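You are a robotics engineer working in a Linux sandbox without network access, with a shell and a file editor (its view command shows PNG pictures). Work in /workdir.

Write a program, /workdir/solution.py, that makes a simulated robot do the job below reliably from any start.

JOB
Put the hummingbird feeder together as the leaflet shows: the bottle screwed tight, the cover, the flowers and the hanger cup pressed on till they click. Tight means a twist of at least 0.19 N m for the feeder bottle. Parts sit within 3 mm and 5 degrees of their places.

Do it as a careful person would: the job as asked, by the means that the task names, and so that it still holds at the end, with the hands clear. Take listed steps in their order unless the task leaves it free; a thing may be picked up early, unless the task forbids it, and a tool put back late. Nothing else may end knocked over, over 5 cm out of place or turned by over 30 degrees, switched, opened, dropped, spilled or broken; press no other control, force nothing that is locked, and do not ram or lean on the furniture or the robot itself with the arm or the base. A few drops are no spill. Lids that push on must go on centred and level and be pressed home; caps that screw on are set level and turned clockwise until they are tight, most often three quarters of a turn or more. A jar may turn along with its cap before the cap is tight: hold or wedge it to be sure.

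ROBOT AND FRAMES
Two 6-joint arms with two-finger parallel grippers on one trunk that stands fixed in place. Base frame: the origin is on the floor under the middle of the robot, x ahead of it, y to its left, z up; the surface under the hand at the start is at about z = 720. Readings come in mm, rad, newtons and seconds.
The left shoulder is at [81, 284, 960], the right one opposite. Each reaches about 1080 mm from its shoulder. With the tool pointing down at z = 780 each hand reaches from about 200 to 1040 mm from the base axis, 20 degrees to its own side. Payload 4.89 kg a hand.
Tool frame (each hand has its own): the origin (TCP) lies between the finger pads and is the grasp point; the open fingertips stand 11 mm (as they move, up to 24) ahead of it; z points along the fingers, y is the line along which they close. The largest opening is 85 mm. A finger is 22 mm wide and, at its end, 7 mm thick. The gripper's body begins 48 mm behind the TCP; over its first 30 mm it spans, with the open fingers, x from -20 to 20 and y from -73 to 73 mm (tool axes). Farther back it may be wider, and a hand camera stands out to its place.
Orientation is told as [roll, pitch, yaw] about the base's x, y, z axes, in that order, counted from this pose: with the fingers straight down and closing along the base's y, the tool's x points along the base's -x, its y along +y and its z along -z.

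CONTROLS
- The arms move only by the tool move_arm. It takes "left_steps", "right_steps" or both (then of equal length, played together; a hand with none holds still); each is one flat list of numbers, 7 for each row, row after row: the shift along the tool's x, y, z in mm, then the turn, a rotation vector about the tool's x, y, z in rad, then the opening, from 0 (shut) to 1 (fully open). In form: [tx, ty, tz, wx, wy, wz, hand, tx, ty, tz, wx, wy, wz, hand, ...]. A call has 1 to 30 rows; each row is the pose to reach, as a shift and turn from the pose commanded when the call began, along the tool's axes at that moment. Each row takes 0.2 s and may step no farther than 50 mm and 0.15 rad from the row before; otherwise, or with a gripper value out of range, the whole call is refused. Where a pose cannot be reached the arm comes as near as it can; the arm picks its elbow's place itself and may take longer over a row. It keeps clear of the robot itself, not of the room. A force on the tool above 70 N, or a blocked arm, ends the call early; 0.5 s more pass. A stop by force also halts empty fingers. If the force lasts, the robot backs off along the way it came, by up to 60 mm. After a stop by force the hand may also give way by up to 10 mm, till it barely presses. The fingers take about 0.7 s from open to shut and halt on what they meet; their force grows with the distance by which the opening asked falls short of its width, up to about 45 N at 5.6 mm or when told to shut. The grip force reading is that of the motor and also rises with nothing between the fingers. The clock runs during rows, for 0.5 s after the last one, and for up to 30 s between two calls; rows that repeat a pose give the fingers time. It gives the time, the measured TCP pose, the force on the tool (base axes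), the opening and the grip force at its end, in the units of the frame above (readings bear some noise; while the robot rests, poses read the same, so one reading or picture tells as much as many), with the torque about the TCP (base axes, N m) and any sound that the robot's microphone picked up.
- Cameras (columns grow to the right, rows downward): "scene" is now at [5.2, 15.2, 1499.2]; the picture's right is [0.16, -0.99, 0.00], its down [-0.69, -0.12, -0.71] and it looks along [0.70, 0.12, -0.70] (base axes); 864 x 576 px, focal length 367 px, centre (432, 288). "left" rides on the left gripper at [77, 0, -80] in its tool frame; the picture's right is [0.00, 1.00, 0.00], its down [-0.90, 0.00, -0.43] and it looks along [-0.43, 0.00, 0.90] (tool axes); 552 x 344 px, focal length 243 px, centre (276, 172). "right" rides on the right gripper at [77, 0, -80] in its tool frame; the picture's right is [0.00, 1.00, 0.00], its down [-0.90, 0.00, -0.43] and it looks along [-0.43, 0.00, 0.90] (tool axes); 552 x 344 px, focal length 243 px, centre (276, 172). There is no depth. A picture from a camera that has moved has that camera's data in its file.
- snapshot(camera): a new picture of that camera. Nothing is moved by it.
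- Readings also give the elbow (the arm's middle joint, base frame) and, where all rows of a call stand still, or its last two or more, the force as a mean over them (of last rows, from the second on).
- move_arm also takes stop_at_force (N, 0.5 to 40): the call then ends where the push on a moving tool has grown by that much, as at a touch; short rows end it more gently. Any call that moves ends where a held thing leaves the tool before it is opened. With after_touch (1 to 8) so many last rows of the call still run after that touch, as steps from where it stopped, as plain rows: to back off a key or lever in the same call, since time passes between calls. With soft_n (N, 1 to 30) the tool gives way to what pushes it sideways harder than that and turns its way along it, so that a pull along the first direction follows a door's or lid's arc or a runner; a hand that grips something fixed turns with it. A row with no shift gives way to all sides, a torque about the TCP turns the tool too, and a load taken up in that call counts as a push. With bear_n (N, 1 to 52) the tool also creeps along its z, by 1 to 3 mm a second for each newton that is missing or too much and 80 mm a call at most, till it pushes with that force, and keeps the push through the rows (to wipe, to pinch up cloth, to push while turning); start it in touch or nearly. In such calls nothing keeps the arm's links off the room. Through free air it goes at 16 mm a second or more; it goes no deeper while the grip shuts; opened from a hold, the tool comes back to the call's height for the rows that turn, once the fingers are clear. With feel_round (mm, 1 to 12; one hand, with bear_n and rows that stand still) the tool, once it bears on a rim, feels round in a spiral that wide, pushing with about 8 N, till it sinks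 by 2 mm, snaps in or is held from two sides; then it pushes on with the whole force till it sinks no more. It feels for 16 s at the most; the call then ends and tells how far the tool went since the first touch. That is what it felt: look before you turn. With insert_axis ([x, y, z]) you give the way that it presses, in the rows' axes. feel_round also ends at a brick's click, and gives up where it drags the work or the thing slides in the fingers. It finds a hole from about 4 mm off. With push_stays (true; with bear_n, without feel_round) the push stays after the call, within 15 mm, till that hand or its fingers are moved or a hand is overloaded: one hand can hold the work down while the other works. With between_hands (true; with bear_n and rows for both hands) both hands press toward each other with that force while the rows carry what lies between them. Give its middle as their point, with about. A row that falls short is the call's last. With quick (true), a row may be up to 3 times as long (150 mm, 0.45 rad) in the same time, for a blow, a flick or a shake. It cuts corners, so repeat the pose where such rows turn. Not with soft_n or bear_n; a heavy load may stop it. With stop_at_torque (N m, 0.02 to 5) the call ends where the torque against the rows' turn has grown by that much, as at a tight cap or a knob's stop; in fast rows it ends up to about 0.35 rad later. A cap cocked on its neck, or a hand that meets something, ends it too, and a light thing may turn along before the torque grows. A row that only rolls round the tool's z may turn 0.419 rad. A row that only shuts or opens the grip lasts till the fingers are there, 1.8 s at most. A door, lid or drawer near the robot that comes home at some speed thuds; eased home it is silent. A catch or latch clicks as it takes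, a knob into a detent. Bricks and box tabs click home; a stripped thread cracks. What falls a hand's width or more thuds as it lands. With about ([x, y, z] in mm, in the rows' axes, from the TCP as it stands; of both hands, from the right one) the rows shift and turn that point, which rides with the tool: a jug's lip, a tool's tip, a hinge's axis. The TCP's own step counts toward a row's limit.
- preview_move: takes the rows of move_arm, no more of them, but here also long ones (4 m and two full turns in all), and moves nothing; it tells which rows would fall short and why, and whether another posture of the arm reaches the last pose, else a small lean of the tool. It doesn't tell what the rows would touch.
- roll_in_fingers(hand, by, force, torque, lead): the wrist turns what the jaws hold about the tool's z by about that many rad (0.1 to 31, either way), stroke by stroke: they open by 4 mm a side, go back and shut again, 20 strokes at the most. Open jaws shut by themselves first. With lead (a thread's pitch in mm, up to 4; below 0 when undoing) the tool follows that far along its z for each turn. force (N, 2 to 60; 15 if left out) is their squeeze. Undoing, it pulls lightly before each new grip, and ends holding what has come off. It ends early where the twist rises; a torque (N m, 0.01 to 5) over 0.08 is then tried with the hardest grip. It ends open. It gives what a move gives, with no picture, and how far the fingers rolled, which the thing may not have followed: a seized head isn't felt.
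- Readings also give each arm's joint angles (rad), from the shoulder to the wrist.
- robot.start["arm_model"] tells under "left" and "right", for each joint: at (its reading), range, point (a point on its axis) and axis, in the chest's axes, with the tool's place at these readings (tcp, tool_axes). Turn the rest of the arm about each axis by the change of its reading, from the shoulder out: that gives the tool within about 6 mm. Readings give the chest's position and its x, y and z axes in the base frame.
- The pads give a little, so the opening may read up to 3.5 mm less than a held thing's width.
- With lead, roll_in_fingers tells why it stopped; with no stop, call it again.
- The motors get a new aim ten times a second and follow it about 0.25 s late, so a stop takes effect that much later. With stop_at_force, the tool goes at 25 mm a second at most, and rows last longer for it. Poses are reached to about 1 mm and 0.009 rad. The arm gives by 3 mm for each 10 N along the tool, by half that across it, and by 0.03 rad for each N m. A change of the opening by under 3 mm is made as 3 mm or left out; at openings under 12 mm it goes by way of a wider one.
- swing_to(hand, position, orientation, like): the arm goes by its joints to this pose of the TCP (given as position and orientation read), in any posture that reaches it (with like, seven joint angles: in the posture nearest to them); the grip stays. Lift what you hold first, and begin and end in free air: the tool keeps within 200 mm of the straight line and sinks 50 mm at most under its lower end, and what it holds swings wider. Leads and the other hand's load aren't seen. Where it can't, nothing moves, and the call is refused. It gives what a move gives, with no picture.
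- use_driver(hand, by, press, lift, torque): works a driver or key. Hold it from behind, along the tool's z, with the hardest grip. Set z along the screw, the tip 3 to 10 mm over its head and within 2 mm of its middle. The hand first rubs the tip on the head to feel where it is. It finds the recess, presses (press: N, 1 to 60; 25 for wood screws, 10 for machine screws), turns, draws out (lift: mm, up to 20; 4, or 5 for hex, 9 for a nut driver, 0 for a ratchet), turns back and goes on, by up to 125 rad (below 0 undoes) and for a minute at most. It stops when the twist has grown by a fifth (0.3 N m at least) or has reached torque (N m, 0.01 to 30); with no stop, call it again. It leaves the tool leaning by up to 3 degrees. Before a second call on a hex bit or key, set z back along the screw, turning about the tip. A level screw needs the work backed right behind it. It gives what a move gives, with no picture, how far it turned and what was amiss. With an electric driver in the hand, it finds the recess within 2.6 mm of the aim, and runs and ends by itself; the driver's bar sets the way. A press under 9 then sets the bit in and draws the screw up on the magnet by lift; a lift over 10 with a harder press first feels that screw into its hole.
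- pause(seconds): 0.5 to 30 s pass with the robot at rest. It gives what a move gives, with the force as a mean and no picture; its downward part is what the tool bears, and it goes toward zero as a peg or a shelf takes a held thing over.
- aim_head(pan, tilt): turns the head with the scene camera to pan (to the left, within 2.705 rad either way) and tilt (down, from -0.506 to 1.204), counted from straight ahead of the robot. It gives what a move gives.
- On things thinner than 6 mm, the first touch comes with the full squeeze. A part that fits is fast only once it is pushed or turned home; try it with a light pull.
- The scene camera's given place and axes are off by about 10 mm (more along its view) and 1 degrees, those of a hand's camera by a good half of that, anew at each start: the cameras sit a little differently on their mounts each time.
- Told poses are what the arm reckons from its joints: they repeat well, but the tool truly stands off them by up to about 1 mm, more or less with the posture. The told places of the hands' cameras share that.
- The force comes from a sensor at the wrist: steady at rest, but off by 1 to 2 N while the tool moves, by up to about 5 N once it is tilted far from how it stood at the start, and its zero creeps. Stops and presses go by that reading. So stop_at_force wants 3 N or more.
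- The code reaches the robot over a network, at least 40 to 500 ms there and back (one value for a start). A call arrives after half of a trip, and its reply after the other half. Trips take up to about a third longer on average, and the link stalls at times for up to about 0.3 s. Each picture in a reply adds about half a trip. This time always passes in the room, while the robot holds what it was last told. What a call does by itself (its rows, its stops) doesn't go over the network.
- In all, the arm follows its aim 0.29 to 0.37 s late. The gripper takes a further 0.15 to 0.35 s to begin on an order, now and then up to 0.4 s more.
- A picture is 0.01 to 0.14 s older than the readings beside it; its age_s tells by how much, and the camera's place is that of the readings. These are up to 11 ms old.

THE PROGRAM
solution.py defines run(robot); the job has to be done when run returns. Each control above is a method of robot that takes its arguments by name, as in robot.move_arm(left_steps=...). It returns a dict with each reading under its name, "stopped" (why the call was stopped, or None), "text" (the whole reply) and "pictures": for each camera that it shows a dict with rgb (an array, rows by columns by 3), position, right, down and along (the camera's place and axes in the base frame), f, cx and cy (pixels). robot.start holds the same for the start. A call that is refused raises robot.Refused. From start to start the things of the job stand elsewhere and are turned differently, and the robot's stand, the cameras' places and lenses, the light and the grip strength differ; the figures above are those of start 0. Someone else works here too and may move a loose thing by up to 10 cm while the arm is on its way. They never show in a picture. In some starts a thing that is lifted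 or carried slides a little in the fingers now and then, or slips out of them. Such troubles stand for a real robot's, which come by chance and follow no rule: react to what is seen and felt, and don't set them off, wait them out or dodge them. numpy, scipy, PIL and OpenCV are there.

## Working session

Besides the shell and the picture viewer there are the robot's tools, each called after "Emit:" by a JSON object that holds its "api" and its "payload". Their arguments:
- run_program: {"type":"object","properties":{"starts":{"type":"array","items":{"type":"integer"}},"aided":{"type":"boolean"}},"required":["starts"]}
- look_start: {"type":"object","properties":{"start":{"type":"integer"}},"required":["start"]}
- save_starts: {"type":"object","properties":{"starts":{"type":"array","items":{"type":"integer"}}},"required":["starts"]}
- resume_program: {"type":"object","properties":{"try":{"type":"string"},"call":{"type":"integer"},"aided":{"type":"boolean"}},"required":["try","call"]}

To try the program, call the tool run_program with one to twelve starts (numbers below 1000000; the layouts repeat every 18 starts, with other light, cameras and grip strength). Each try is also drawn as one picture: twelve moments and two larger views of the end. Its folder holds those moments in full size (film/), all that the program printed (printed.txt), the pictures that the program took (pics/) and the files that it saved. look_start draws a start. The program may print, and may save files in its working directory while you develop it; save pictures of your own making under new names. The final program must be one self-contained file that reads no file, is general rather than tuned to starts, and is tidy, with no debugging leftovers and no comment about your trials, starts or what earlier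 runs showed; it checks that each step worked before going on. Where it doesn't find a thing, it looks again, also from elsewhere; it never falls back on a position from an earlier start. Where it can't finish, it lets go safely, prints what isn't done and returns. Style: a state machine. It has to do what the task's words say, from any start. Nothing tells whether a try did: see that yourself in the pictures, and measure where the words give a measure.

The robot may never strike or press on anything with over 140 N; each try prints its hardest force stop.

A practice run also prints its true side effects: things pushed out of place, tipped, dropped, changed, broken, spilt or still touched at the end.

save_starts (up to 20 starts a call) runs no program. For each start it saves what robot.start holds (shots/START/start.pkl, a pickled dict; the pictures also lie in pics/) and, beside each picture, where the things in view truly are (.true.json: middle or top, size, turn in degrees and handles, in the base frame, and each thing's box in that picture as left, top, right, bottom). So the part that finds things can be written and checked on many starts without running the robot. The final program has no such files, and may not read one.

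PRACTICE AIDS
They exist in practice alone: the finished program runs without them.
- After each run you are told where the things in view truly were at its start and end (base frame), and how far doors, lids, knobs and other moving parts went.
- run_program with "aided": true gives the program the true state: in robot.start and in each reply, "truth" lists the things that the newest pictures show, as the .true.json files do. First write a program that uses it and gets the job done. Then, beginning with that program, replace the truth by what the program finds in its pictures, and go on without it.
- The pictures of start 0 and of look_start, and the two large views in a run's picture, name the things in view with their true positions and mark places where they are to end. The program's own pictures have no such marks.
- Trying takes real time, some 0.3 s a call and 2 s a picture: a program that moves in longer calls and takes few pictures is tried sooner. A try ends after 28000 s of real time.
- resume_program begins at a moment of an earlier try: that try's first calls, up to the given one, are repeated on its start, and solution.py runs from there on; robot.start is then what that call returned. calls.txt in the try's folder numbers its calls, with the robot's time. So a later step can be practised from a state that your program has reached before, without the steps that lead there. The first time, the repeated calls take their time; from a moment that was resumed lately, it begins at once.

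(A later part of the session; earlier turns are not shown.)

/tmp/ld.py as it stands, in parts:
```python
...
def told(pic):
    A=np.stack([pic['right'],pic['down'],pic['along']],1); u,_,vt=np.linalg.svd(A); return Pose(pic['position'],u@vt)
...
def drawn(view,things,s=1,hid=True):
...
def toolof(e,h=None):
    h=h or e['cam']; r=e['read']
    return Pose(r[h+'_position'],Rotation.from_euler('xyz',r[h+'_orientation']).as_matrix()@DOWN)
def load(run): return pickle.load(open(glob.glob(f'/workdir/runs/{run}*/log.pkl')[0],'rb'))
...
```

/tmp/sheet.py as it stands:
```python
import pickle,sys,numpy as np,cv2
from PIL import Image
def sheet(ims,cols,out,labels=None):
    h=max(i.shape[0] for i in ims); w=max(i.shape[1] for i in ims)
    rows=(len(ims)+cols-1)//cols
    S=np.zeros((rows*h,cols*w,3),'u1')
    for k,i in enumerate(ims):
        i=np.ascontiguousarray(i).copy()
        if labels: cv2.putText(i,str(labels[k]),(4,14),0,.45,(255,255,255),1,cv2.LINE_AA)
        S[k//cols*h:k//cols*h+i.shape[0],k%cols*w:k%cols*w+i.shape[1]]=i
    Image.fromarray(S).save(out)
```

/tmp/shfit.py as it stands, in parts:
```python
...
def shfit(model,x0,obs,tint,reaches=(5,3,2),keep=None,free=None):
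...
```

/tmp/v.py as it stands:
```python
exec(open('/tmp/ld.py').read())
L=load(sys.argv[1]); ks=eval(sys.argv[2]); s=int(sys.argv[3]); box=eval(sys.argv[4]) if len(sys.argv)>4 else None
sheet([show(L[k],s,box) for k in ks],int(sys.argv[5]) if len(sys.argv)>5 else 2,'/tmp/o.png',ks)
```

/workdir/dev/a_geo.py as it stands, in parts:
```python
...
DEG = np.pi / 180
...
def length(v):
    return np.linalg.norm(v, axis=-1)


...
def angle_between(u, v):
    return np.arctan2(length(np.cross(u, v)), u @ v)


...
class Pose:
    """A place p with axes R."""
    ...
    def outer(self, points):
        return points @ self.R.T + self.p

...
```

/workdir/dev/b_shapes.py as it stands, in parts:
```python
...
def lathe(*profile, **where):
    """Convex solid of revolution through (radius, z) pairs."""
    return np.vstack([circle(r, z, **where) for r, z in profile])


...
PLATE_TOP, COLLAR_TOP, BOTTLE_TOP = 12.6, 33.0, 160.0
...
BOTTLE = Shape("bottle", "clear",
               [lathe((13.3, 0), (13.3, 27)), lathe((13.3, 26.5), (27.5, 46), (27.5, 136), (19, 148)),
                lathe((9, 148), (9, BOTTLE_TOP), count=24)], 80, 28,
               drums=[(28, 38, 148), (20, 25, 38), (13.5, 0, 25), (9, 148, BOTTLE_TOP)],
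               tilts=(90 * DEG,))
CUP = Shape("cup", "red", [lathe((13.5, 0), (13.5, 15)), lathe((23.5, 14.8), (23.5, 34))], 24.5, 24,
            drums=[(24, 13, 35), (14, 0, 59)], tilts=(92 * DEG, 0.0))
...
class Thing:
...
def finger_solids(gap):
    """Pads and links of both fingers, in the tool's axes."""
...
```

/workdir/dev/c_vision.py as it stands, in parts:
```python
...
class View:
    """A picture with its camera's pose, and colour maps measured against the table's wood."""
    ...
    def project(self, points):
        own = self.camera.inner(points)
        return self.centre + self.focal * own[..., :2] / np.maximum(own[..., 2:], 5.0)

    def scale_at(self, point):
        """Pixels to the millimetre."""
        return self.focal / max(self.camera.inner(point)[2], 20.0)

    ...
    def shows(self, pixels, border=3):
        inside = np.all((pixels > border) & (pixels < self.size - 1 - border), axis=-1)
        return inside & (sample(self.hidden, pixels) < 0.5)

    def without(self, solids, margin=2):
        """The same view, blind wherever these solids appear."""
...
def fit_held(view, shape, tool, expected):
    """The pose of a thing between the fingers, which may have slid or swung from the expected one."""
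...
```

```bash
cd /workdir && grep -n -B14 -A8 "left the tool" runs/021_start13/trace.txt | cut -c1-210 | head -70; echo ======; grep -n -B12 -A6 "left the tool" runs/021_start14/trace.txt | cut -c1-210 | head -60; echo =====;  grep -n -B8 -A3 "left the tool" runs/021_start8/trace.txt | cut -c1-210 | head -30
```

```text
178-   # STATE choose cpu42
179-143 t331.1 move_arm right n22 {} p[449.5, -599.9, 1079.6] F[0.4, 0.5, -0.3] Tz-0.01 gap32.0  
180-   # STATE approach cpu42
181-144 t337.7 move_arm left n27 {} p[760.6, -132.0, 826.1] F[2.0, 1.8, -0.1] Tz-0.17 gap62.3  
182-   # pic 35 det bottle [ 730. -315.  748.] tilt90.0 s0.68 ERR[-0.5 -4.6 -0.5] truetilt90
183-   # pic 35 det flower [ 781. -170.  730.] tilt69.4 s0.86 ERR[-1.3  0.8  1.1] truetilt63
184-   # pic 35 det bottle block [909. -69. 732.] tilt0.0 s0.77 ERR[-1.5  0.5  0. ] truetilt0
185-146 t341.5 move_arm left n10 {} p[773.1, -126.7, 826.7] F[1.3, 1.2, 0.1] Tz-0.1 gap62.3  
186-   # pic 36 det bottle [ 730. -313.  748.] tilt90.0 s0.75 ERR[-1.  -2.9 -0.5] truetilt90
187-   # pic 36 det flower [ 784. -168.  730.] tilt66.6 s0.85 ERR[1.9 2.7 0.6] truetilt63
188-   # STATE pick cpu43
189-148 t343.9 move_arm left n5 {} p[764.6, -128.5, 825.8] F[1.8, 1.3, 0.1] Tz-0.12 gap44.4  
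190-149 t345.4 move_arm left n3 {} p[767.9, -134.7, 802.0] F[1.7, 1.4, 0.4] Tz-0.12 gap44.4  
191-150 t348.9 move_arm left n13 {'stop_at_force': 7} p[775.7, -150.2, 748.4] F[1.8, 1.2, 0.1] Tz-0.12 gap44.4  
192:151 t350.3 move_arm left n1 {} p[775.7, -150.2, 748.3] F[2.2, 1.4, -0.3] Tz-0.18 gap0.0 stopped in row 1 (left hand): the held thing left the tool; the comman 
193-   # PRINT pick: the flower is not between the fingers
194-   # STATE recover cpu43
195-152 t351.4 move_arm left n1 {} p[775.8, -150.1, 748.5] F[1.9, 1.4, -0.3] Tz-0.14 gap0.0  
196-153 t353.1 move_arm left n4 {} p[769.1, -137.5, 807.7] F[1.7, 1.2, -0.2] Tz-0.12 gap0.0  
197-   # STATE survey cpu43
198-154 t359.5 move_arm left n28 {} p[451.4, 600.0, 1080.4] F[0.0, -0.1, 0.5] Tz-0.01 gap0.0  
199-155 t360.7 aim_head right n0 {'pan': 0.1, 'tilt': 0.8} p[449.5, -599.9, 1079.6] F[0.3, 0.2, 0.0] Tz-0.02 gap32.0  
200-157 t363.9 move_arm left n1 {} p[451.4, 600.0, 1080.4] F[-0.3, 0.2, 0.3] Tz0.01 gap85.1  
======
133-106 t255.4 move_arm left n21 {} p[450.0, 600.7, 1077.3] F[0.3, -0.7, -0.9] Tz0.0 gap40.0  
134-   # STATE approach cpu38
135-107 t261.1 move_arm right n21 {} p[790.4, -209.7, 835.5] F[0.6, 2.4, -0.1] Tz-0.14 gap62.4  
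136-   # pic 27 det flower [ 818. -210.  732.] tilt0.0 s0.89 ERR[-0.4 -0.   0. ] truetilt0
137-109 t265.1 move_arm right n11 {} p[810.9, -210.0, 835.7] F[0.2, 0.6, 0.9] Tz-0.02 gap62.4  
138-   # pic 28 det flower [ 818. -210.  732.] tilt0.0 s0.90 ERR[0.  0.1 0. ] truetilt0
139-   # STATE pick cpu39
140-111 t267.4 move_arm right n3 {} p[810.9, -210.0, 835.8] F[0.1, 0.9, 0.9] Tz-0.03 gap46.4  
141-112 t269.0 move_arm right n3 {} p[812.0, -209.9, 811.1] F[0.2, 0.4, 0.6] Tz0.0 gap46.4  
142-113 t272.3 move_arm right n12 {'stop_at_force': 7} p[817.8, -209.5, 757.9] F[0.1, 0.9, 0.9] Tz-0.02 gap46.4  
143-114 t274.4 move_arm right n1 {} p[817.8, -209.5, 757.9] F[0.0, 1.3, 0.9] Tz-0.02 gap29.2  
144-115 t275.8 move_arm right n3 {} p[817.7, -209.7, 769.2] F[0.5, 2.1, -0.3] Tz-0.07 gap29.2  
145:116 t277.3 move_arm right n4 {} p[810.4, -210.2, 835.5] F[0.2, 1.1, 0.4] Tz-0.05 gap0.0 stopped in row 4 (right hand): the held thing left the tool; the comma 
146:   # PRINT pick: the right arm fell short (stopped in row 4 (right hand): the held thing left the tool; the commanded pose is now the measured one)
147-   # STATE recover cpu39
148-   # PRINT recover: the flower is not between the fingers
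149-   # STATE recover cpu39
150-117 t278.3 move_arm right n1 {} p[810.4, -210.2, 835.5] F[0.2, 1.2, 0.3] Tz-0.05 gap0.0  
151-118 t280.0 move_arm right n4 {} p[806.1, -210.3, 895.7] F[-0.1, 1.0, 1.4] Tz-0.04 gap0.0  
152-   # STATE survey cpu39
--
390-   # pic 70 held cup [ 544.   58. 1132.] tilt0.3 s0.69 ERR[-1.4  0.3  0.4] truetilt0 seen0.66 surp0.1 dfoot [ 0.1  0.1 -0.1] dang 0.1 foot [ 543.5   58.3 1102.9]
391-324 t786.6 move_arm left n10 {} p[481.7, 76.5, 990.0] F[1.4, -0.5, -1.1] Tz0.05 gap47.5  
392-   # pic 71 held cup [485.  75. 991.] tilt0.1 s0.73 ERR[-0.7  0.4  0.1] truetilt0 seen0.66 surp0.1 dfoot [-0.1 -0.1  0.1] dang 0.1 foot [485.2  75.4 961.6]
393-   # pic 71 feeder None dish [543.  59. 733.] tilt0.0 s0.00 ERR[-0.1 -0.4  0. ] truetilt0 yaw-6.0 off x60.05 y-1.86 z241.6
394-326 t790.4 move_arm left n13 {} p[519.6, -8.6, 1230.5] F[0.7, -0.1, -1.5] Tz0.0 gap47.5  
395-   # pic 72 held cup [ 523.  -10. 1232.] tilt0.4 s0.74 ERR[-0.6  0.1  0.5] truetilt0 seen0.66 surp0.4 dfoot [ 0.1 -0.1  0.1] dang 0.6 foot [ 523.3   -9.7 1202. ]
396-328 t794.2 move_arm left n13 {} p[481.1, 76.3, 991.2] F[0.0, 0.0, -1.1] Tz0.03 gap47.5  
397-   # pic 73 held cup [483.  76. 992.] tilt0.2 s0.74 ERR[-0.7  0.7  0.4] truetilt0 seen0.65 surp1.2 dfoot [ 0.8  0.  -1.3] dang 0.5 foot [483.4  75.6 962.9]
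398-   # pic 73 feeder None dish [543.  59. 733.] tilt0.0 s0.00 ERR[-0.1 -0.4  0. ] truetilt0 yaw-6.0 off x61.90 y-1.39 z242.9
399-   # PRINT mount: the feeder is not where it was
400-   # STATE recover cpu55
401-   # STATE lay_down cpu55
402:330 t801.7 move_arm left n30 {} p[680.4, 262.6, 814.4] F[0.8, 0.6, 0.2] Tz-0.01 gap4.1 stopped in row 30 (left hand): the held thing left the tool; the comma 
403:   # PRINT recover: the left arm fell short (stopped in row 30 (left hand): the held thing left the tool; the commanded pose is now the measured one)
404-   # STATE finish cpu55
405-   # STATE lay_down cpu55
406-331 t803.9 move_arm left n7 {} p[680.2, 263.5, 780.7] F[0.7, -0.1, 0.2] Tz0.0 gap0.0  
407-   # PRINT finish: the cup is not between the fingers
408-   # PRINT not done: the hanger cup is not on
=====
37-   # STATE pick cpu24
38-33 t101.5 move_arm left n3 {} p[675.8, 249.7, 835.1] F[0.1, 0.3, -0.3] Tz-0.01 gap18.8  
39-34 t102.8 move_arm left n3 {} p[672.2, 248.2, 811.9] F[0.2, 0.0, -0.1] Tz-0.01 gap18.8  
40-35 t105.8 move_arm left n12 {'stop_at_force': 7} p[669.1, 251.0, 758.3] F[0.0, 0.4, 1.3] Tz0.01 gap18.8  
41-36 t107.3 move_arm left n1 {} p[669.0, 250.9, 757.6] F[0.2, 0.4, 1.0] Tz0.01 gap0.0  
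42-   # PRINT pick: the dish is not between the fingers
43-   # STATE recover cpu24
44-37 t108.2 move_arm left n1 {} p[669.0, 250.9, 757.6] F[0.1, 0.4, 1.0] Tz0.0 gap0.0  
45:38 t109.1 move_arm left n4 {} p[673.1, 249.9, 818.0] F[0.3, 0.2, -0.4] Tz-0.01 gap0.0 stopped in row 3 (left hand): the held thing left the tool; the comman 
46:   # PRINT recover: the left arm fell short (stopped in row 3 (left hand): the held thing left the tool; the commanded pose is now the measured one)
47-   # STATE recover cpu24
48-39 t110.0 move_arm left n1 {} p[673.1, 250.0, 817.5] F[0.2, -0.1, 0.0] Tz-0.01 gap0.0  
49-40 t111.5 move_arm left n4 {} p[676.7, 249.1, 878.0] F[0.0, 0.0, -0.4] Tz0.0 gap0.0  
```

```bash
cd /workdir && ls runs/021_start14; cat runs/021_start14/printed.txt; tail -5 runs/021_start14/calls.txt; cat runs/021_start13/printed.txt
```

```text
calls.txt
film
film.png
log.pkl
pics
printed.txt
solution.py
trace.txt
the cover is on: it clicked
the flower is on: it clicked
the flower is on: it clicked
pick: the right arm fell short (stopped in row 4 (right hand): the held thing left the tool; the commanded pose is now the measured one)
recover: the flower is not between the fingers
the flower is on: it clicked
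the flower is on: it clicked
the bottle is in the collar
the bottle took 3.0 turns and 0.35 N m; it stands +1.2 mm off its seat
mount: the feeder is not where it was
recover: the left arm fell short (stopped in row 30 (left hand): the held thing left the tool; the commanded pose is now the measured one)
finish: the cup is not between the fingers
not done: the hanger cup is not on
327 790.6 s snapshot
328 794.2 s move_arm
329 794.5 s snapshot
330 801.7 s move_arm
331 803.9 s move_arm
the cover is on: it clicked
the flower is on: it clicked
the flower is on: it clicked
the flower is on: it clicked
pick: the flower is not between the fingers
the flower is on: it clicked
the bottle is in the collar
the bottle took 3.0 turns and 0.35 N m; it stands +2.8 mm off its seat
the cup is on: it clicked
the feeder is put together
```

```bash
cd /workdir && cat /tmp/shfit.py; for r in 020_start0 020_start20 021_start4 021_start8 021_start13 021_start14; do echo == $r; grep -h "held bottle\|held cup" runs/$r/trace.txt | cut -c6-150; done
```

```text
exec(open('/tmp/ld.py').read())
def sdist(view,solids,pose,pix):
    D=[]
    for s in solids:
        p=view.project(pose.outer(s)); o=cv2.convexHull(p.astype('f4'),returnPoints=False)[:,0]; p=p[o]
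        n=unit((np.roll(p,-1,0)-p)[:,::-1]*(1,-1)); D.append((pix@n.T-np.sum(p*n,1)).max(1))
    return np.min(D,0)
def edges(view,tint,solids,pose,reach,keep=None):
    own,n=outline(view,solids,pose); p=view.project(pose.outer(own)); ok=view.shows(p)
    if keep: ok&=keep(own)
    if not ok.any(): return np.zeros((0,2))
    e=find_edges(view,tint,p[ok],n[ok],reach); q=p[ok]+e[:,None]*n[ok]
    return q[np.isfinite(e)]
def shfit(model,x0,obs,tint,reaches=(5,3,2),keep=None,free=None):
    "obs: list of [view,pose]; free: ways for per-observation refit"
    x=np.array(x0,float)
    for reach in reaches:
        Q=[edges(v,tint,model(x),p,reach,keep) for v,p in obs]
        def f(x):
            s=model(x); return np.concatenate([sdist(v,s,p,q) for (v,p),q in zip(obs,Q) if len(q)]+[(x-x0)*.2])
        r=least_squares(f,x,loss='cauchy',f_scale=reach/4,diff_step=None,x_scale=1,jac='3-point',max_nfev=15); x=r.x
        print(x.round(2),'n',len(r.fun),'med',np.median(abs(r.fun)).round(2))
    return x
M=pickle.load(open('/tmp/mounts.pkl','rb'))
== 020_start0
pic 42 held bottle [657. 150. 828.] tilt89.8 s0.80 ERR[-0.7  0.4  3.2] truetilt90 seen0.49 surp3.7 dfoot [ 0.9  0.3 -3.1] dang 0.3 foot [722.7 10
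pic 44 held bottle [ 501. -136.  906.] tilt0.4 s0.64 ERR[-1.9 -2.   1.6] truetilt1 seen0.49 surp0.4 dfoot [ 0.2 -0.1  0.1] dang 0.2 foot [ 501.6 
pic 45 held bottle [544.  40. 864.] tilt1.1 s0.68 ERR[-1.4 -0.5  2.6] truetilt0 seen0.50 surp1.6 dfoot [ 0.2 -0.3 -1.4] dang 1.3 foot [542.7  38.
pic 50 held cup [774. 296. 822.] tilt92.5 s0.89 ERR[-0.4 -0.2  0.7] truetilt92 seen0.66 surp1.5 dfoot [ 0.9  0.2 -0.9] dang 0.7 foot [798.2 312. 
pic 52 held cup [486.  55. 993.] tilt1.1 s0.80 ERR[-2.3  0.1  0.6] truetilt1 seen0.64 surp1.0 dfoot [ 0.3 -0.  -0.7] dang 1.0 foot [486.2  54.9 9
pic 53 held cup [544.  39. 947.] tilt0.3 s0.85 ERR[-2.2  0.8  0.2] truetilt0 seen0.64 surp0.3 dfoot [-0.3 -0.   0.1] dang 0.3 foot [543.9  38.8 9
== 020_start20
pic 51 held bottle [ 840. -340.  827.] tilt90.4 s0.71 ERR[-0.5  0.9  1.8] truetilt90 seen0.38 surp2.3 dfoot [ 0.2  0.7 -1.8] dang 0.2 foot [ 768.
pic 53 held bottle [555. -10. 825.] tilt90.7 s0.67 ERR[-0.1  0.2  0.9] truetilt90 seen0.53 surp1.3 dfoot [ 1.   0.  -1.5] dang 0.7 foot [518.2  6
pic 55 held bottle [702. -75. 907.] tilt1.0 s0.67 ERR[-2.9 -0.5  1.4] truetilt0 seen0.50 surp2.3 dfoot [-0.2  0.  -1.3] dang 1.0 foot [702.9 -74.
pic 56 held bottle [740. 102. 864.] tilt0.4 s0.61 ERR[-3.  -0.7  1.6] truetilt0 seen0.49 surp1.6 dfoot [ 0.1 -0.2 -1.6] dang 0.7 foot [739.5 101.
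pic 61 held cup [815. 418. 822.] tilt93.9 s0.77 ERR[ 0.1  0.8 -0.1] truetilt92 seen0.66 surp1.0 dfoot [ 0.4 -0.1 -0.3] dang 1.8 foot [793.  437.2
pic 63 held cup [564. 147. 993.] tilt2.5 s0.76 ERR[-0.7 -0.1 -0.1] truetilt2 seen0.66 surp1.6 dfoot [-0.7  0.2 -0. ] dang 2.7 foot [565.5 146.6 9
pic 64 held cup [741. 100. 948.] tilt1.3 s0.77 ERR[-1.2  0.5  0. ] truetilt0 seen0.66 surp0.5 dfoot [-0.1 -0.1 -0.1] dang 0.8 foot [741.4  99.4 9
== 021_start4
pic 52 held bottle [ 910. -318.  827.] tilt89.6 s0.31 ERR[-0.1 -0.4  1.8] truetilt90 seen0.35 surp2.6 dfoot [ 1.6  0.  -1.3] dang 0.7 foot [ 859.
pic 54 held bottle [ 546. -230.  825.] tilt91.4 s0.72 ERR[ 0.7  0.9 -0.1] truetilt90 seen0.51 surp0.8 dfoot [ 0.7  0.2 -0.4] dang 0.9 foot [ 532.
pic 56 held bottle [ 524. -118.  907.] tilt0.6 s0.54 ERR[-0.   0.3  1. ] truetilt1 seen0.49 surp1.8 dfoot [-0.3 -0.1 -1.2] dang 0.6 foot [ 524.8 
pic 57 held bottle [563.  60. 862.] tilt1.1 s0.59 ERR[-0.4  0.7  2.4] truetilt0 seen0.50 surp1.6 dfoot [ 0.3 -0.1 -1.8] dang 0.9 foot [561.5  58.
pic 62 held cup [709. 325. 821.] tilt91.3 s0.80 ERR[0.1 0.6 0. ] truetilt92 seen0.66 surp1.9 dfoot [ 0.6  0.3 -0.9] dang 0.7 foot [681.1 333.9 82
pic 64 held cup [485. 221. 994.] tilt0.6 s0.79 ERR[-0.8  0.4  0.8] truetilt0 seen0.66 surp0.4 dfoot [-0.2 -0.1  0.3] dang 0.2 foot [484.9 221.5 9
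pic 65 held cup [562.  57. 947.] tilt0.4 s0.84 ERR[-0.6  0.4 -0.2] truetilt0 seen0.66 surp0.2 dfoot [ 0.  -0.  -0.1] dang 0.3 foot [562.6  57.3 9
== 021_start8
pic 51 held bottle [743.  -1. 828.] tilt87.2 s0.72 ERR[ 0.9 -1.7  1.6] truetilt87 seen0.48 surp3.6 dfoot [-1.8 -0.2  0.4] dang 2.8 foot [728.6  7
pic 53 held bottle [508.  32. 906.] tilt0.3 s0.68 ERR[-1. -1.  2.] truetilt1 seen0.48 surp1.4 dfoot [ 0.3 -0.1 -1.5] dang 0.4 foot [507.6  31.9 8
pic 54 held bottle [563.  60. 862.] tilt0.3 s0.69 ERR[-0.4 -0.8  2.1] truetilt1 seen0.49 surp0.5 dfoot [0.  0.1 0. ] dang 0.4 foot [562.4  59.9 7
pic 59 held cup [841. 503. 822.] tilt91.8 s0.93 ERR[-0.8  0.5  0.5] truetilt92 seen0.65 surp0.5 dfoot [ 0.  -0.3  0.2] dang 0.2 foot [853.2 530.4
pic 61 held cup [481. 218. 990.] tilt0.1 s0.93 ERR[-0.1  0.8 -0.7] truetilt0 seen0.65 surp0.3 dfoot [-0.2 -0.   0.4] dang 0.1 foot [480.9 217.8 9
pic 62 held cup [562.  58. 947.] tilt0.1 s0.89 ERR[-0.2  0.5 -0.7] truetilt0 seen0.65 surp0.1 dfoot [ 0.1  0.1 -0. ] dang 0.0 foot [561.7  58.5 9
== 021_start13
pic 54 held bottle [ 700. -316.  825.] tilt90.9 s0.68 ERR[-0.3  0.6 -0.2] truetilt90 seen0.54 surp1.0 dfoot [ 1.1  0.2 -0.3] dang 1.0 foot [ 778.
pic 56 held bottle [ 518. -116.  908.] tilt1.3 s0.61 ERR[-1.7 -1.1  1.1] truetilt1 seen0.50 surp2.7 dfoot [-0.3 -0.2 -1.6] dang 1.2 foot [ 520.1 
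pic 57 held bottle [560.  60. 862.] tilt1.3 s0.68 ERR[-1.2 -0.6  1.7] truetilt0 seen0.50 surp1.0 dfoot [ 0.4  0.1 -0.9] dang 1.3 foot [558.3  59.
pic 62 held cup [907. 308. 822.] tilt91.1 s0.85 ERR[-1.2  0.2  1.4] truetilt92 seen0.64 surp1.6 dfoot [ 0.6 -0.  -0.6] dang 0.9 foot [881.7 292.6
pic 64 held cup [678. 299. 822.] tilt90.3 s0.90 ERR[0.1 0.8 0.1] truetilt90 seen0.65 surp0.9 dfoot [-0.7 -0.   0.3] dang 1.7 foot [678.7 269.3 82
pic 66 held cup [476. 218. 991.] tilt0.3 s0.86 ERR[-0.6  0.2 -0.8] truetilt0 seen0.65 surp0.4 dfoot [ 0.5 -0.  -0.4] dang 0.0 foot [476.4 218.1 9
pic 67 held cup [560.  58. 947.] tilt0.0 s0.86 ERR[ 0.3  0.5 -0.8] truetilt0 seen0.67 surp0.5 dfoot [-0.4 -0.   0.5] dang 0.2 foot [560.3  58.5 9
== 021_start14
pic 57 held bottle [964. 413. 829.] tilt93.8 s0.58 ERR[0.5 0.2 3.9] truetilt90 seen0.42 surp0.6 dfoot [ 3.4 -0.3 -8.1] dang 3.8 foot [939.6 489. 
pic 59 held bottle [647. 270. 826.] tilt90.2 s0.74 ERR[-0.9 -0.3  1.4] truetilt90 seen0.50 surp2.2 dfoot [ 0.8  0.3 -2.1] dang 0.4 foot [724.3 24
pic 61 held bottle [483.  77. 908.] tilt0.2 s0.71 ERR[-1.5 -0.2  2.6] truetilt1 seen0.50 surp1.7 dfoot [ 0.1 -0.2 -1.6] dang 0.3 foot [483.2  76.
pic 62 held bottle [542.  60. 862.] tilt0.3 s0.67 ERR[-1.9  0.7  2.3] truetilt0 seen0.50 surp0.2 dfoot [-0.   0.   0.1] dang 0.1 foot [541.9  60.
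pic 67 held cup [865. 483. 821.] tilt95.2 s0.77 ERR[ 0.1 -0.5  0.2] truetilt92 seen0.66 surp1.7 dfoot [ 1.4  0.1 -0.5] dang 3.2 foot [862.4 453.3
pic 69 held cup [542.  58. 962.] tilt3.6 s0.75 ERR[-0.9 -0.1 -0.1] truetilt4 seen0.66 surp2.1 dfoot [-0.8 -0.1 -0. ] dang 3.4 foot [543.9  57.5 9
pic 70 held cup [ 544.   58. 1132.] tilt0.3 s0.69 ERR[-1.4  0.3  0.4] truetilt0 seen0.66 surp0.1 dfoot [ 0.1  0.1 -0.1] dang 0.1 foot [ 543.5   5
pic 71 held cup [485.  75. 991.] tilt0.1 s0.73 ERR[-0.7  0.4  0.1] truetilt0 seen0.66 surp0.1 dfoot [-0.1 -0.1  0.1] dang 0.1 foot [485.2  75.4 9
pic 72 held cup [ 523.  -10. 1232.] tilt0.4 s0.74 ERR[-0.6  0.1  0.5] truetilt0 seen0.66 surp0.4 dfoot [ 0.1 -0.1  0.1] dang 0.6 foot [ 523.3   -
pic 73 held cup [483.  76. 992.] tilt0.2 s0.74 ERR[-0.7  0.7  0.4] truetilt0 seen0.65 surp1.2 dfoot [ 0.8  0.  -1.3] dang 0.5 foot [483.4  75.6 9
```

```bash
cd /workdir && cat > /tmp/bfit.py <<'E'
exec(open('/tmp/shfit.py').read())
RUNS='020_start0 020_start20 021_start4 021_start8 021_start13 021_start14'.split()
def collect(name,tname,c):
    obs=[]
    for r in RUNS:
        L=load(r); wood={}
        for k,e in enumerate(L):
            if e['cam']=='scene': continue
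            if e['cam'] not in wood: wood[e['cam']]=View(e['pic'],told(e['pic'])).wood
            if 'camera' not in e: continue
            T=[t for t in e['truth'] if t['name']==tname]
            if not T: continue
            T=T[0]; tool=toolof(e); gap=e['read'][e['cam']+'_finger_gap']
            v=View(e['pic'],Pose(*e['camera']),wood[e['cam']]).without([tool.outer(s) for s in finger_solids(gap)],3)
            ns=[n for n in e['notes'] if n[0]==name]
            if ns: R=ns[0][2]
            elif T['tilt']==0 and name=='bottle': R=np.eye(3)
            else: continue
            pose=Pose(np.array(T['centre'])-c*R[:,2],R)
            if length(np.array(T['centre'])-v.camera.p)<260: obs.append([v,pose,r,k,e['tag'],T])
    return obs
if __name__=='__main__':
    obs=collect('bottle','feeder bottle',80)
    print(len(obs),obs[0][5])
    pickle.dump([(o[2],o[3],o[4]) for o in obs],open('/tmp/bobs.pkl','wb'))
    ch=[obs[i] for i in (1,3,5,8)]
    sheet([drawn(o[0],[Thing(BOTTLE,o[1])],2) for o in ch],2,'/tmp/o.png',[f'{o[2]} {o[3]}' for o in ch])
    print([(o[3],o[4]) for o in obs])
E
python3 /tmp/bfit.py
```

```text
59 {'name': 'feeder bottle', 'centre': [685.0, 131.0, 748.0], 'size': [56.0, 56.0, 160.0], 'yaw': -125.0, 'tilt': 90, 'foot_top_z': [716.0, 780.0]}
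[(41, 'approach'), (42, 'pick'), (44, 'mount'), (45, 'mount'), (46, 'screw'), (47, 'screw'), (48, 'screw'), (52, 'mount'), (53, 'mount'), (40, 'approach'), (50, 'approach'), (51, 'pick'), (52, 'approach'), (53, 'pick'), (55, 'mount'), (56, 'mount'), (57, 'screw'), (58, 'screw'), (59, 'screw'), (64, 'mount'), (27, 'approach'), (51, 'approach'), (52, 'pick'), (53, 'approach'), (54, 'pick'), (56, 'mount'), (57, 'mount'), (58, 'screw'), (59, 'screw'), (60, 'screw'), (65, 'mount'), (50, 'approach'), (51, 'pick'), (53, 'mount'), (54, 'mount'), (55, 'screw'), (56, 'screw'), (57, 'screw'), (62, 'mount'), (53, 'approach'), (54, 'pick'), (56, 'mount'), (57, 'mount'), (58, 'screw'), (59, 'screw'), (60, 'screw'), (67, 'mount'), (56, 'approach'), (57, 'pick'), (58, 'approach'), (59, 'pick'), (61, 'mount'), (62, 'mount'), (63, 'screw'), (64, 'screw'), (65, 'screw'), (69, 'mount'), (71, 'mount'), (73, 'mount')]
```

View /tmp/o.png

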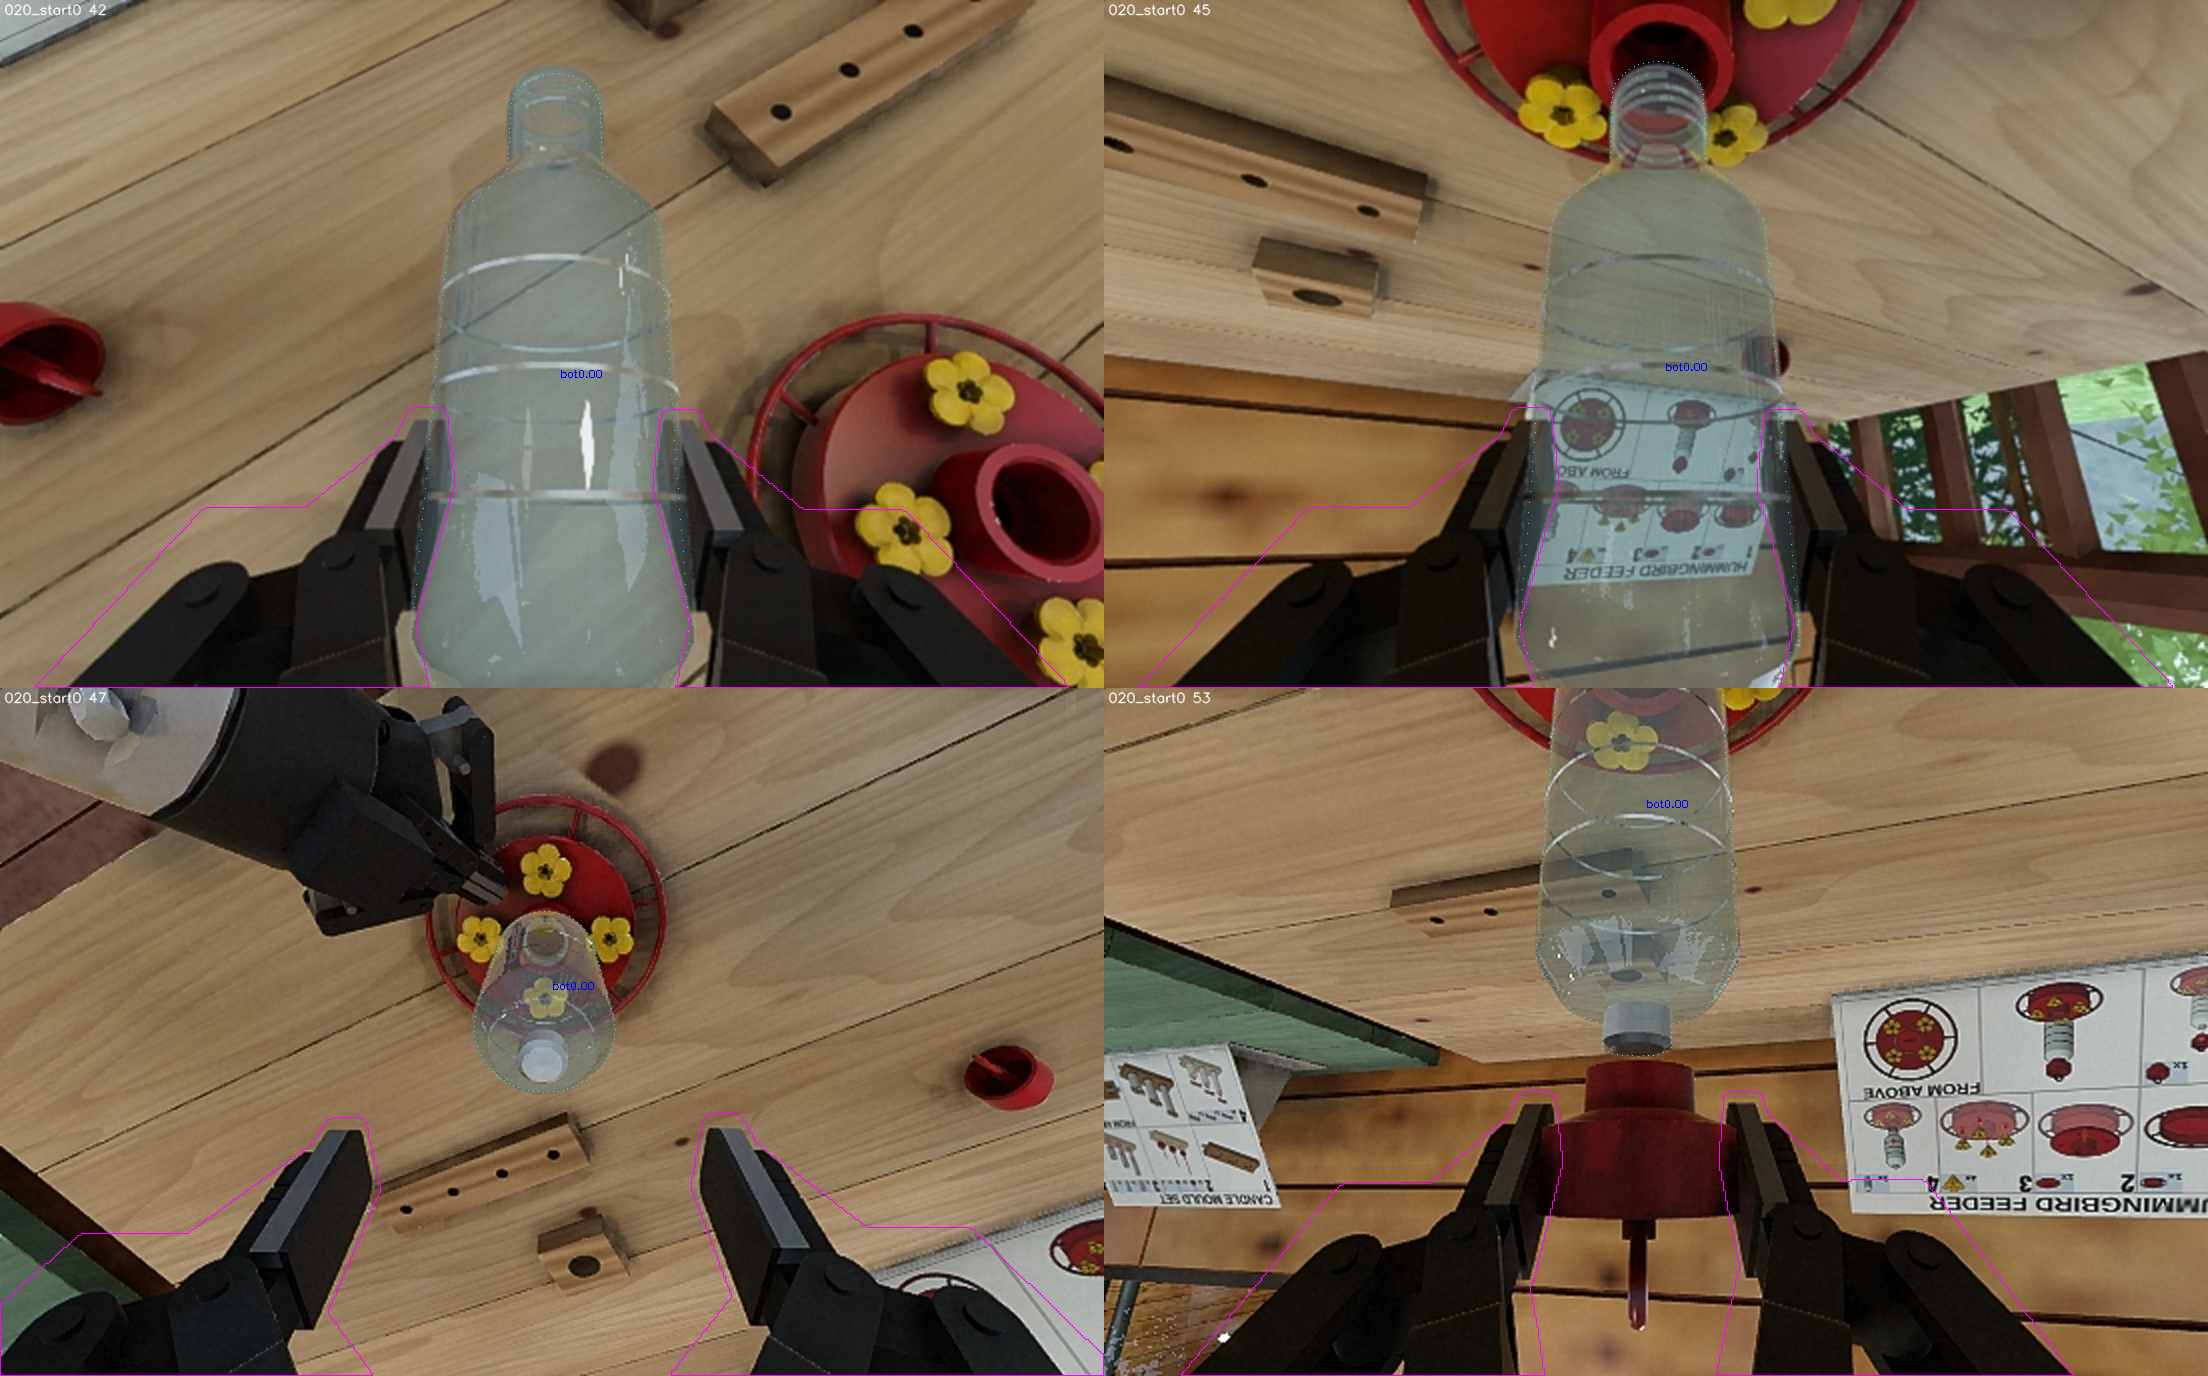

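```bash
cd /workdir && cat > /tmp/bfit2.py <<'E'
__name__='x'
exec(open('/tmp/bfit.py').read())
obs=collect('bottle','feeder bottle',80)
def model(x):
    return [lathe((x[0],x[1]),(x[0],27)), lathe((x[0],x[2]),(x[3],x[4]),(x[3],x[5]),(x[6],x[7])), lathe((x[8],146),(x[8],x[9]),count=24)]
for name,sel in (('all',lambda o:True),('held',lambda o:o[4] in('pick','mount')),('lying',lambda o:o[4]=='approach'),('screw',lambda o:o[4]=='screw')):
    print(name)
    shfit(model,[13.3,0,26.5,27.5,46,136,19,148,9,160],[o[:2] for o in obs if sel(o)],'clear',(4,2))
obs=collect('cup','hanger cup',29.5)
print(len(obs))
def model(x):
    return [lathe((x[0],x[1]),(x[0],15)), lathe((x[0],x[2]),(x[3],x[4]),(x[3],x[5]))]
for name,sel in (('all',lambda o:True),('held',lambda o:o[4] in('pick','mount')),('lying',lambda o:o[4]=='approach')):
    print(name)
    shfit(model,[13.5,0,13,23.5,14.8,34],[o[:2] for o in obs if sel(o)],'red',(4,2))
E
time python3 /tmp/bfit2.py
```

```text
all
[ 13.6    0.29  26.52  27.84  46.55 134.61  20.62 147.72   8.89 160.  ] n 6879 med 0.8
[ 13.59   0.27  26.56  27.84  46.62 134.65  20.65 147.67   8.86 159.92] n 6749 med 0.73
held
[ 13.7    0.68  25.69  27.9   46.75 136.18  20.13 147.74   8.96 160.4 ] n 3128 med 1.01
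[ 13.73   0.76  25.63  27.97  46.88 135.82  20.19 147.71   9.03 159.98] n 3009 med 0.92
lying
[ 13.32  -0.42  26.3   27.41  46.39 136.68  18.74 148.22   8.86 159.59] n 1912 med 0.65
[ 13.43  -0.27  26.36  27.45  46.57 136.75  19.04 148.06   8.9  159.68] n 1907 med 0.59
screw
[ 13.3    0.    26.5   28.1   46.56 135.1   19.   148.     9.   160.  ] n 1859 med 0.66
[ 13.3    0.    26.5   28.06  46.26 135.34  19.   148.     9.   160.  ] n 1874 med 0.63
31
all
[13.78 -0.09 11.49 23.66 14.88 34.12] n 2642 med 0.85
[13.78 -0.12 11.39 23.98 15.   33.98] n 2600 med 0.83
held
[13.8  -0.07 11.41 24.34 15.38 33.97] n 1926 med 0.89
[13.82 -0.09 11.36 24.49 15.17 33.87] n 1904 med 0.91
lying
[13.46 -0.34 12.77 23.24 14.49 33.31] n 722 med 0.57
[13.46 -0.31 12.89 23.17 14.54 33.44] n 708 med 0.49
real	0m13.745s
user	0m21.150s
sys	0m0.599s
```

```bash
cd /workdir && cat > /tmp/bfit3.py <<'E'
__name__='x'
exec(open('/tmp/bfit.py').read())
def ev(shape,name,tname,c):
    E=[]
    for v,pose,r,k,tag,T in OBS[name]:
        e=LOGS[r][k]
        if 'expected' not in e or e['expected'][0]!=name: continue
        tool=toolof(e)
        f=fit_held(v,shape,tool,pose)
        f=fit_held(v,shape,tool,f.pose)
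        err=(f.pose.p+c*f.pose.z-T['centre'])@v.camera.R
        E.append([*err,f.support,abs(angle_between(f.pose.z,Z)/DEG-T['tilt'])])
    E=np.array(E); print(name,len(E),'mean',E.mean(0).round(2),'sd',E.std(0).round(2))
LOGS={r:load(r) for r in RUNS}
OBS={'bottle':collect('bottle','feeder bottle',80),'cup':collect('cup','hanger cup',29.5)}
ev(BOTTLE,'bottle','feeder bottle',80); ev(CUP,'cup','',29.5)
for r in (27.8,28.0):
    BOTTLE.solids=[lathe((13.65, 0.4), (13.65, 27)), lathe((13.65, 26), (r, 46.7), (r, 135.5), (20, 147.8)),lathe((9, 146), (9, BOTTLE_TOP), count=24)]
    ev(BOTTLE,'bottle','feeder bottle',80)
for r in (23.8,24.0,24.3):
    CUP.solids=[lathe((13.8, 0), (13.8, 15)), lathe((13.8,11.5),(r, 15), (r, 34))]
    ev(CUP,'cup','',29.5)
E
time python3 /tmp/bfit3.py
```

```text
bottle 21 mean [ 0.1   0.8  -2.06  0.66  0.82] sd [0.54 0.86 1.18 0.1  0.78]
cup 22 mean [ 0.12 -0.2  -0.79  0.82  0.72] sd [0.4  0.43 0.77 0.07 0.9 ]
bottle 21 mean [ 0.14  0.06 -0.6   0.68  0.79] sd [0.55 0.8  1.15 0.1  0.51]
bottle 21 mean [ 0.15 -0.02  0.21  0.67  0.86] sd [0.55 0.83 1.07 0.1  0.54]
cup 22 mean [ 0.12 -0.03  0.06  0.87  0.51] sd [0.41 0.4  0.72 0.05 0.25]
cup 22 mean [ 0.12 -0.03  0.17  0.87  0.58] sd [0.4  0.4  0.69 0.05 0.27]
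cup 22 mean [ 0.11 -0.02  0.36  0.87  0.61] sd [0.4  0.4  0.66 0.05 0.32]
real	0m8.493s
user	0m7.831s
sys	0m0.844s
```

```bash
cd /workdir && /tmp/tr 021_start13 | grep -n "flower\|STATE\|PRINT" | sed -n 48,100p | cut -c1-150; python3 /tmp/v.py 021_start13 "[35,36]" 3 "(130,60,300,220)"
```

```text
87:pic 34 held flower [ 717. -110. 808.] tilt178.8 s0.71 ERR[ 3. -1.4 0.2] truetilt179 seen0.68 surp1.7 dfoot [-0.7 -0.5 0.3] dang 0.9 foot [ 717.2 -1
88:STATE lay_down cpu42
90:STATE choose cpu42
91:STATE approach cpu42
93:pic 35 det flower [ 781. -170. 730.] tilt69.4 s0.86 ERR[-1.3 0.8 1.1] truetilt63
96:pic 36 det flower [ 784. -168. 730.] tilt66.6 s0.85 ERR[1.9 2.7 0.6] truetilt63
97:STATE pick cpu43
100:PRINT pick: the flower is not between the fingers
101:STATE recover cpu43
102:STATE survey cpu43
107:map flower [ 774. -202. 729.] tilt64.2 s0.88 ERR[1.7 0.3 0.2] truetilt63
108:map flower block [665. -99. 729.] tilt0.0 s0.89 ERR[0.4 1. 0. ] truetilt0
112:STATE choose cpu49
113:STATE approach cpu49
114:pic 48 det flower [ 772. -201. 730.] tilt71.5 s0.88 ERR[-0.2 0.7 1.5] truetilt63
115:STATE pick cpu50
117:pic 49 held flower [ 749. -196. 808.] tilt67.4 s0.78 ERR[ 0.6 -0.2 0.9] truetilt62 seen0.75 surp2.7 dfoot [ 0.4 -0.2 1.8] dang 3.9 foot [ 759.3 -1
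118:STATE mount cpu50
119:pic 51 held flower [595. 38. 788.] tilt1.6 s0.91 ERR[ 0.7 -0.4 -0.3] truetilt6 seen0.73 surp1.0 dfoot [0.6 0.5 0.3] dang 1.5 foot [594.5 37.9 775.
121:pic 52 held flower [595. 37. 774.] tilt0.5 s0.92 ERR[0.9 0.2 0.4] truetilt4 seen0.73 surp0.8 dfoot [ 0.1 0.2 -0. ] dang 0.7 foot [594.9 37.4 762.4
126:PRINT the flower is on: it clicked
127:STATE choose cpu50
128:STATE approach cpu50
130:STATE pick cpu51
133:STATE mount cpu51
142:PRINT the bottle is in the collar
143:STATE choose cpu51
144:STATE screw cpu51
156:PRINT the bottle took 3.0 turns and 0.35 N m; it stands +2.8 mm off its seat
157:STATE choose cpu52
158:STATE approach cpu52
160:STATE pick cpu52
163:STATE lay_down cpu53
165:STATE choose cpu53
166:STATE approach cpu53
168:STATE pick cpu53
171:STATE mount cpu53
180:PRINT the cup is on: it clicked
181:STATE choose cpu53
182:STATE inspect cpu53
184:STATE finish cpu53
185:PRINT the feeder is put together
```

View /tmp/o.png

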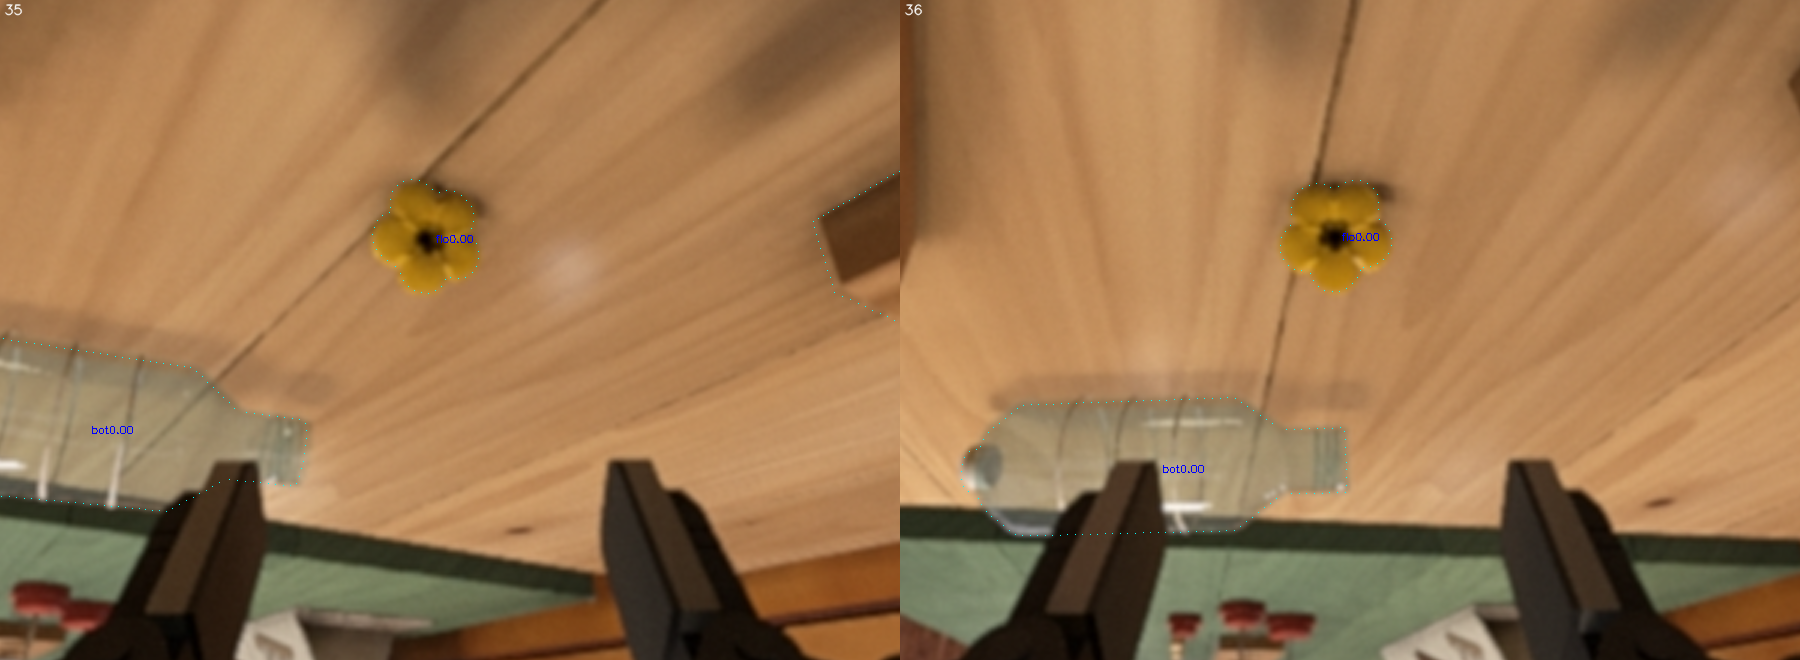

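```bash
cd /workdir && /tmp/tr 021_start7 | grep "map\|PRINT" | tail -14; cat > /tmp/l7.py <<'E'
exec(open('/tmp/ld.py').read())
L=load('021_start7')
c=[]
for k,e in enumerate(L):
    if e['cam']=='scene': continue
    v=View(e['pic'],told(e['pic']),[0,0,0]); P=np.array([672,-41,729.])
    p=v.project(P)
    if v.shows(p[None],40)[0]: c.append((v.scale_at(P),k,p))
c.sort(key=lambda x:-x[0]); ims=[]
for s,k,p in c[:6]:
    x,y=p.astype(int); im=L[k]['pic']['rgb'][max(y-40,0):y+40,max(x-55,0):x+55]; ims.append(cv2.resize(im,(660,480),interpolation=cv2.INTER_CUBIC))
sheet(ims,3,'/tmp/o.png',[x[1] for x in c[:6]])
E
python3 /tmp/l7.py
```

```text
map cup [702. 610. 744.] tilt92.0 s0.89 ERR[ 0.9 2.9 -0.4] truetilt92
map bottle [958. 154. 748.] tilt90.0 s0.92 ERR[ 0. 1.1 -0.5] truetilt90
map flower [682. -36. 729.] tilt63.7 s0.82 ERR[9.9 5.1 0.2] truetilt62
map flower block [717. -45. 729.] tilt0.0 s0.86 ERR[ 1.2 -0.4 0. ] truetilt0
map bottle block [860. 30. 732.] tilt0.0 s0.97 ERR[ 0.2 -0.1 0. ] truetilt0
PRINT choose: no hand can take the flower
map leaflet [956. 532. 720.] tilt30.0 s0.71 ERR[ -90.9 -19.5 -133. ] truetilt0
map cup [702. 610. 744.] tilt92.0 s0.88 ERR[ 1.5 2.5 -0.4] truetilt92
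map bottle [958. 154. 748.] tilt90.0 s0.90 ERR[-0.1 1.5 -0.5] truetilt90
map flower [673. -41. 730.] tilt71.2 s0.85 ERR[0.8 0.3 1.4] truetilt62
map flower block [716. -46. 729.] tilt0.0 s0.87 ERR[ 0.4 -0.9 0. ] truetilt0
map bottle block [860. 30. 732.] tilt0.0 s0.95 ERR[-0.4 -0.4 0. ] truetilt0
PRINT choose: no hand can take the flower
PRINT not done: 1 flowers are not in; the bottle is not screwed tight; the hanger cup is not on
```

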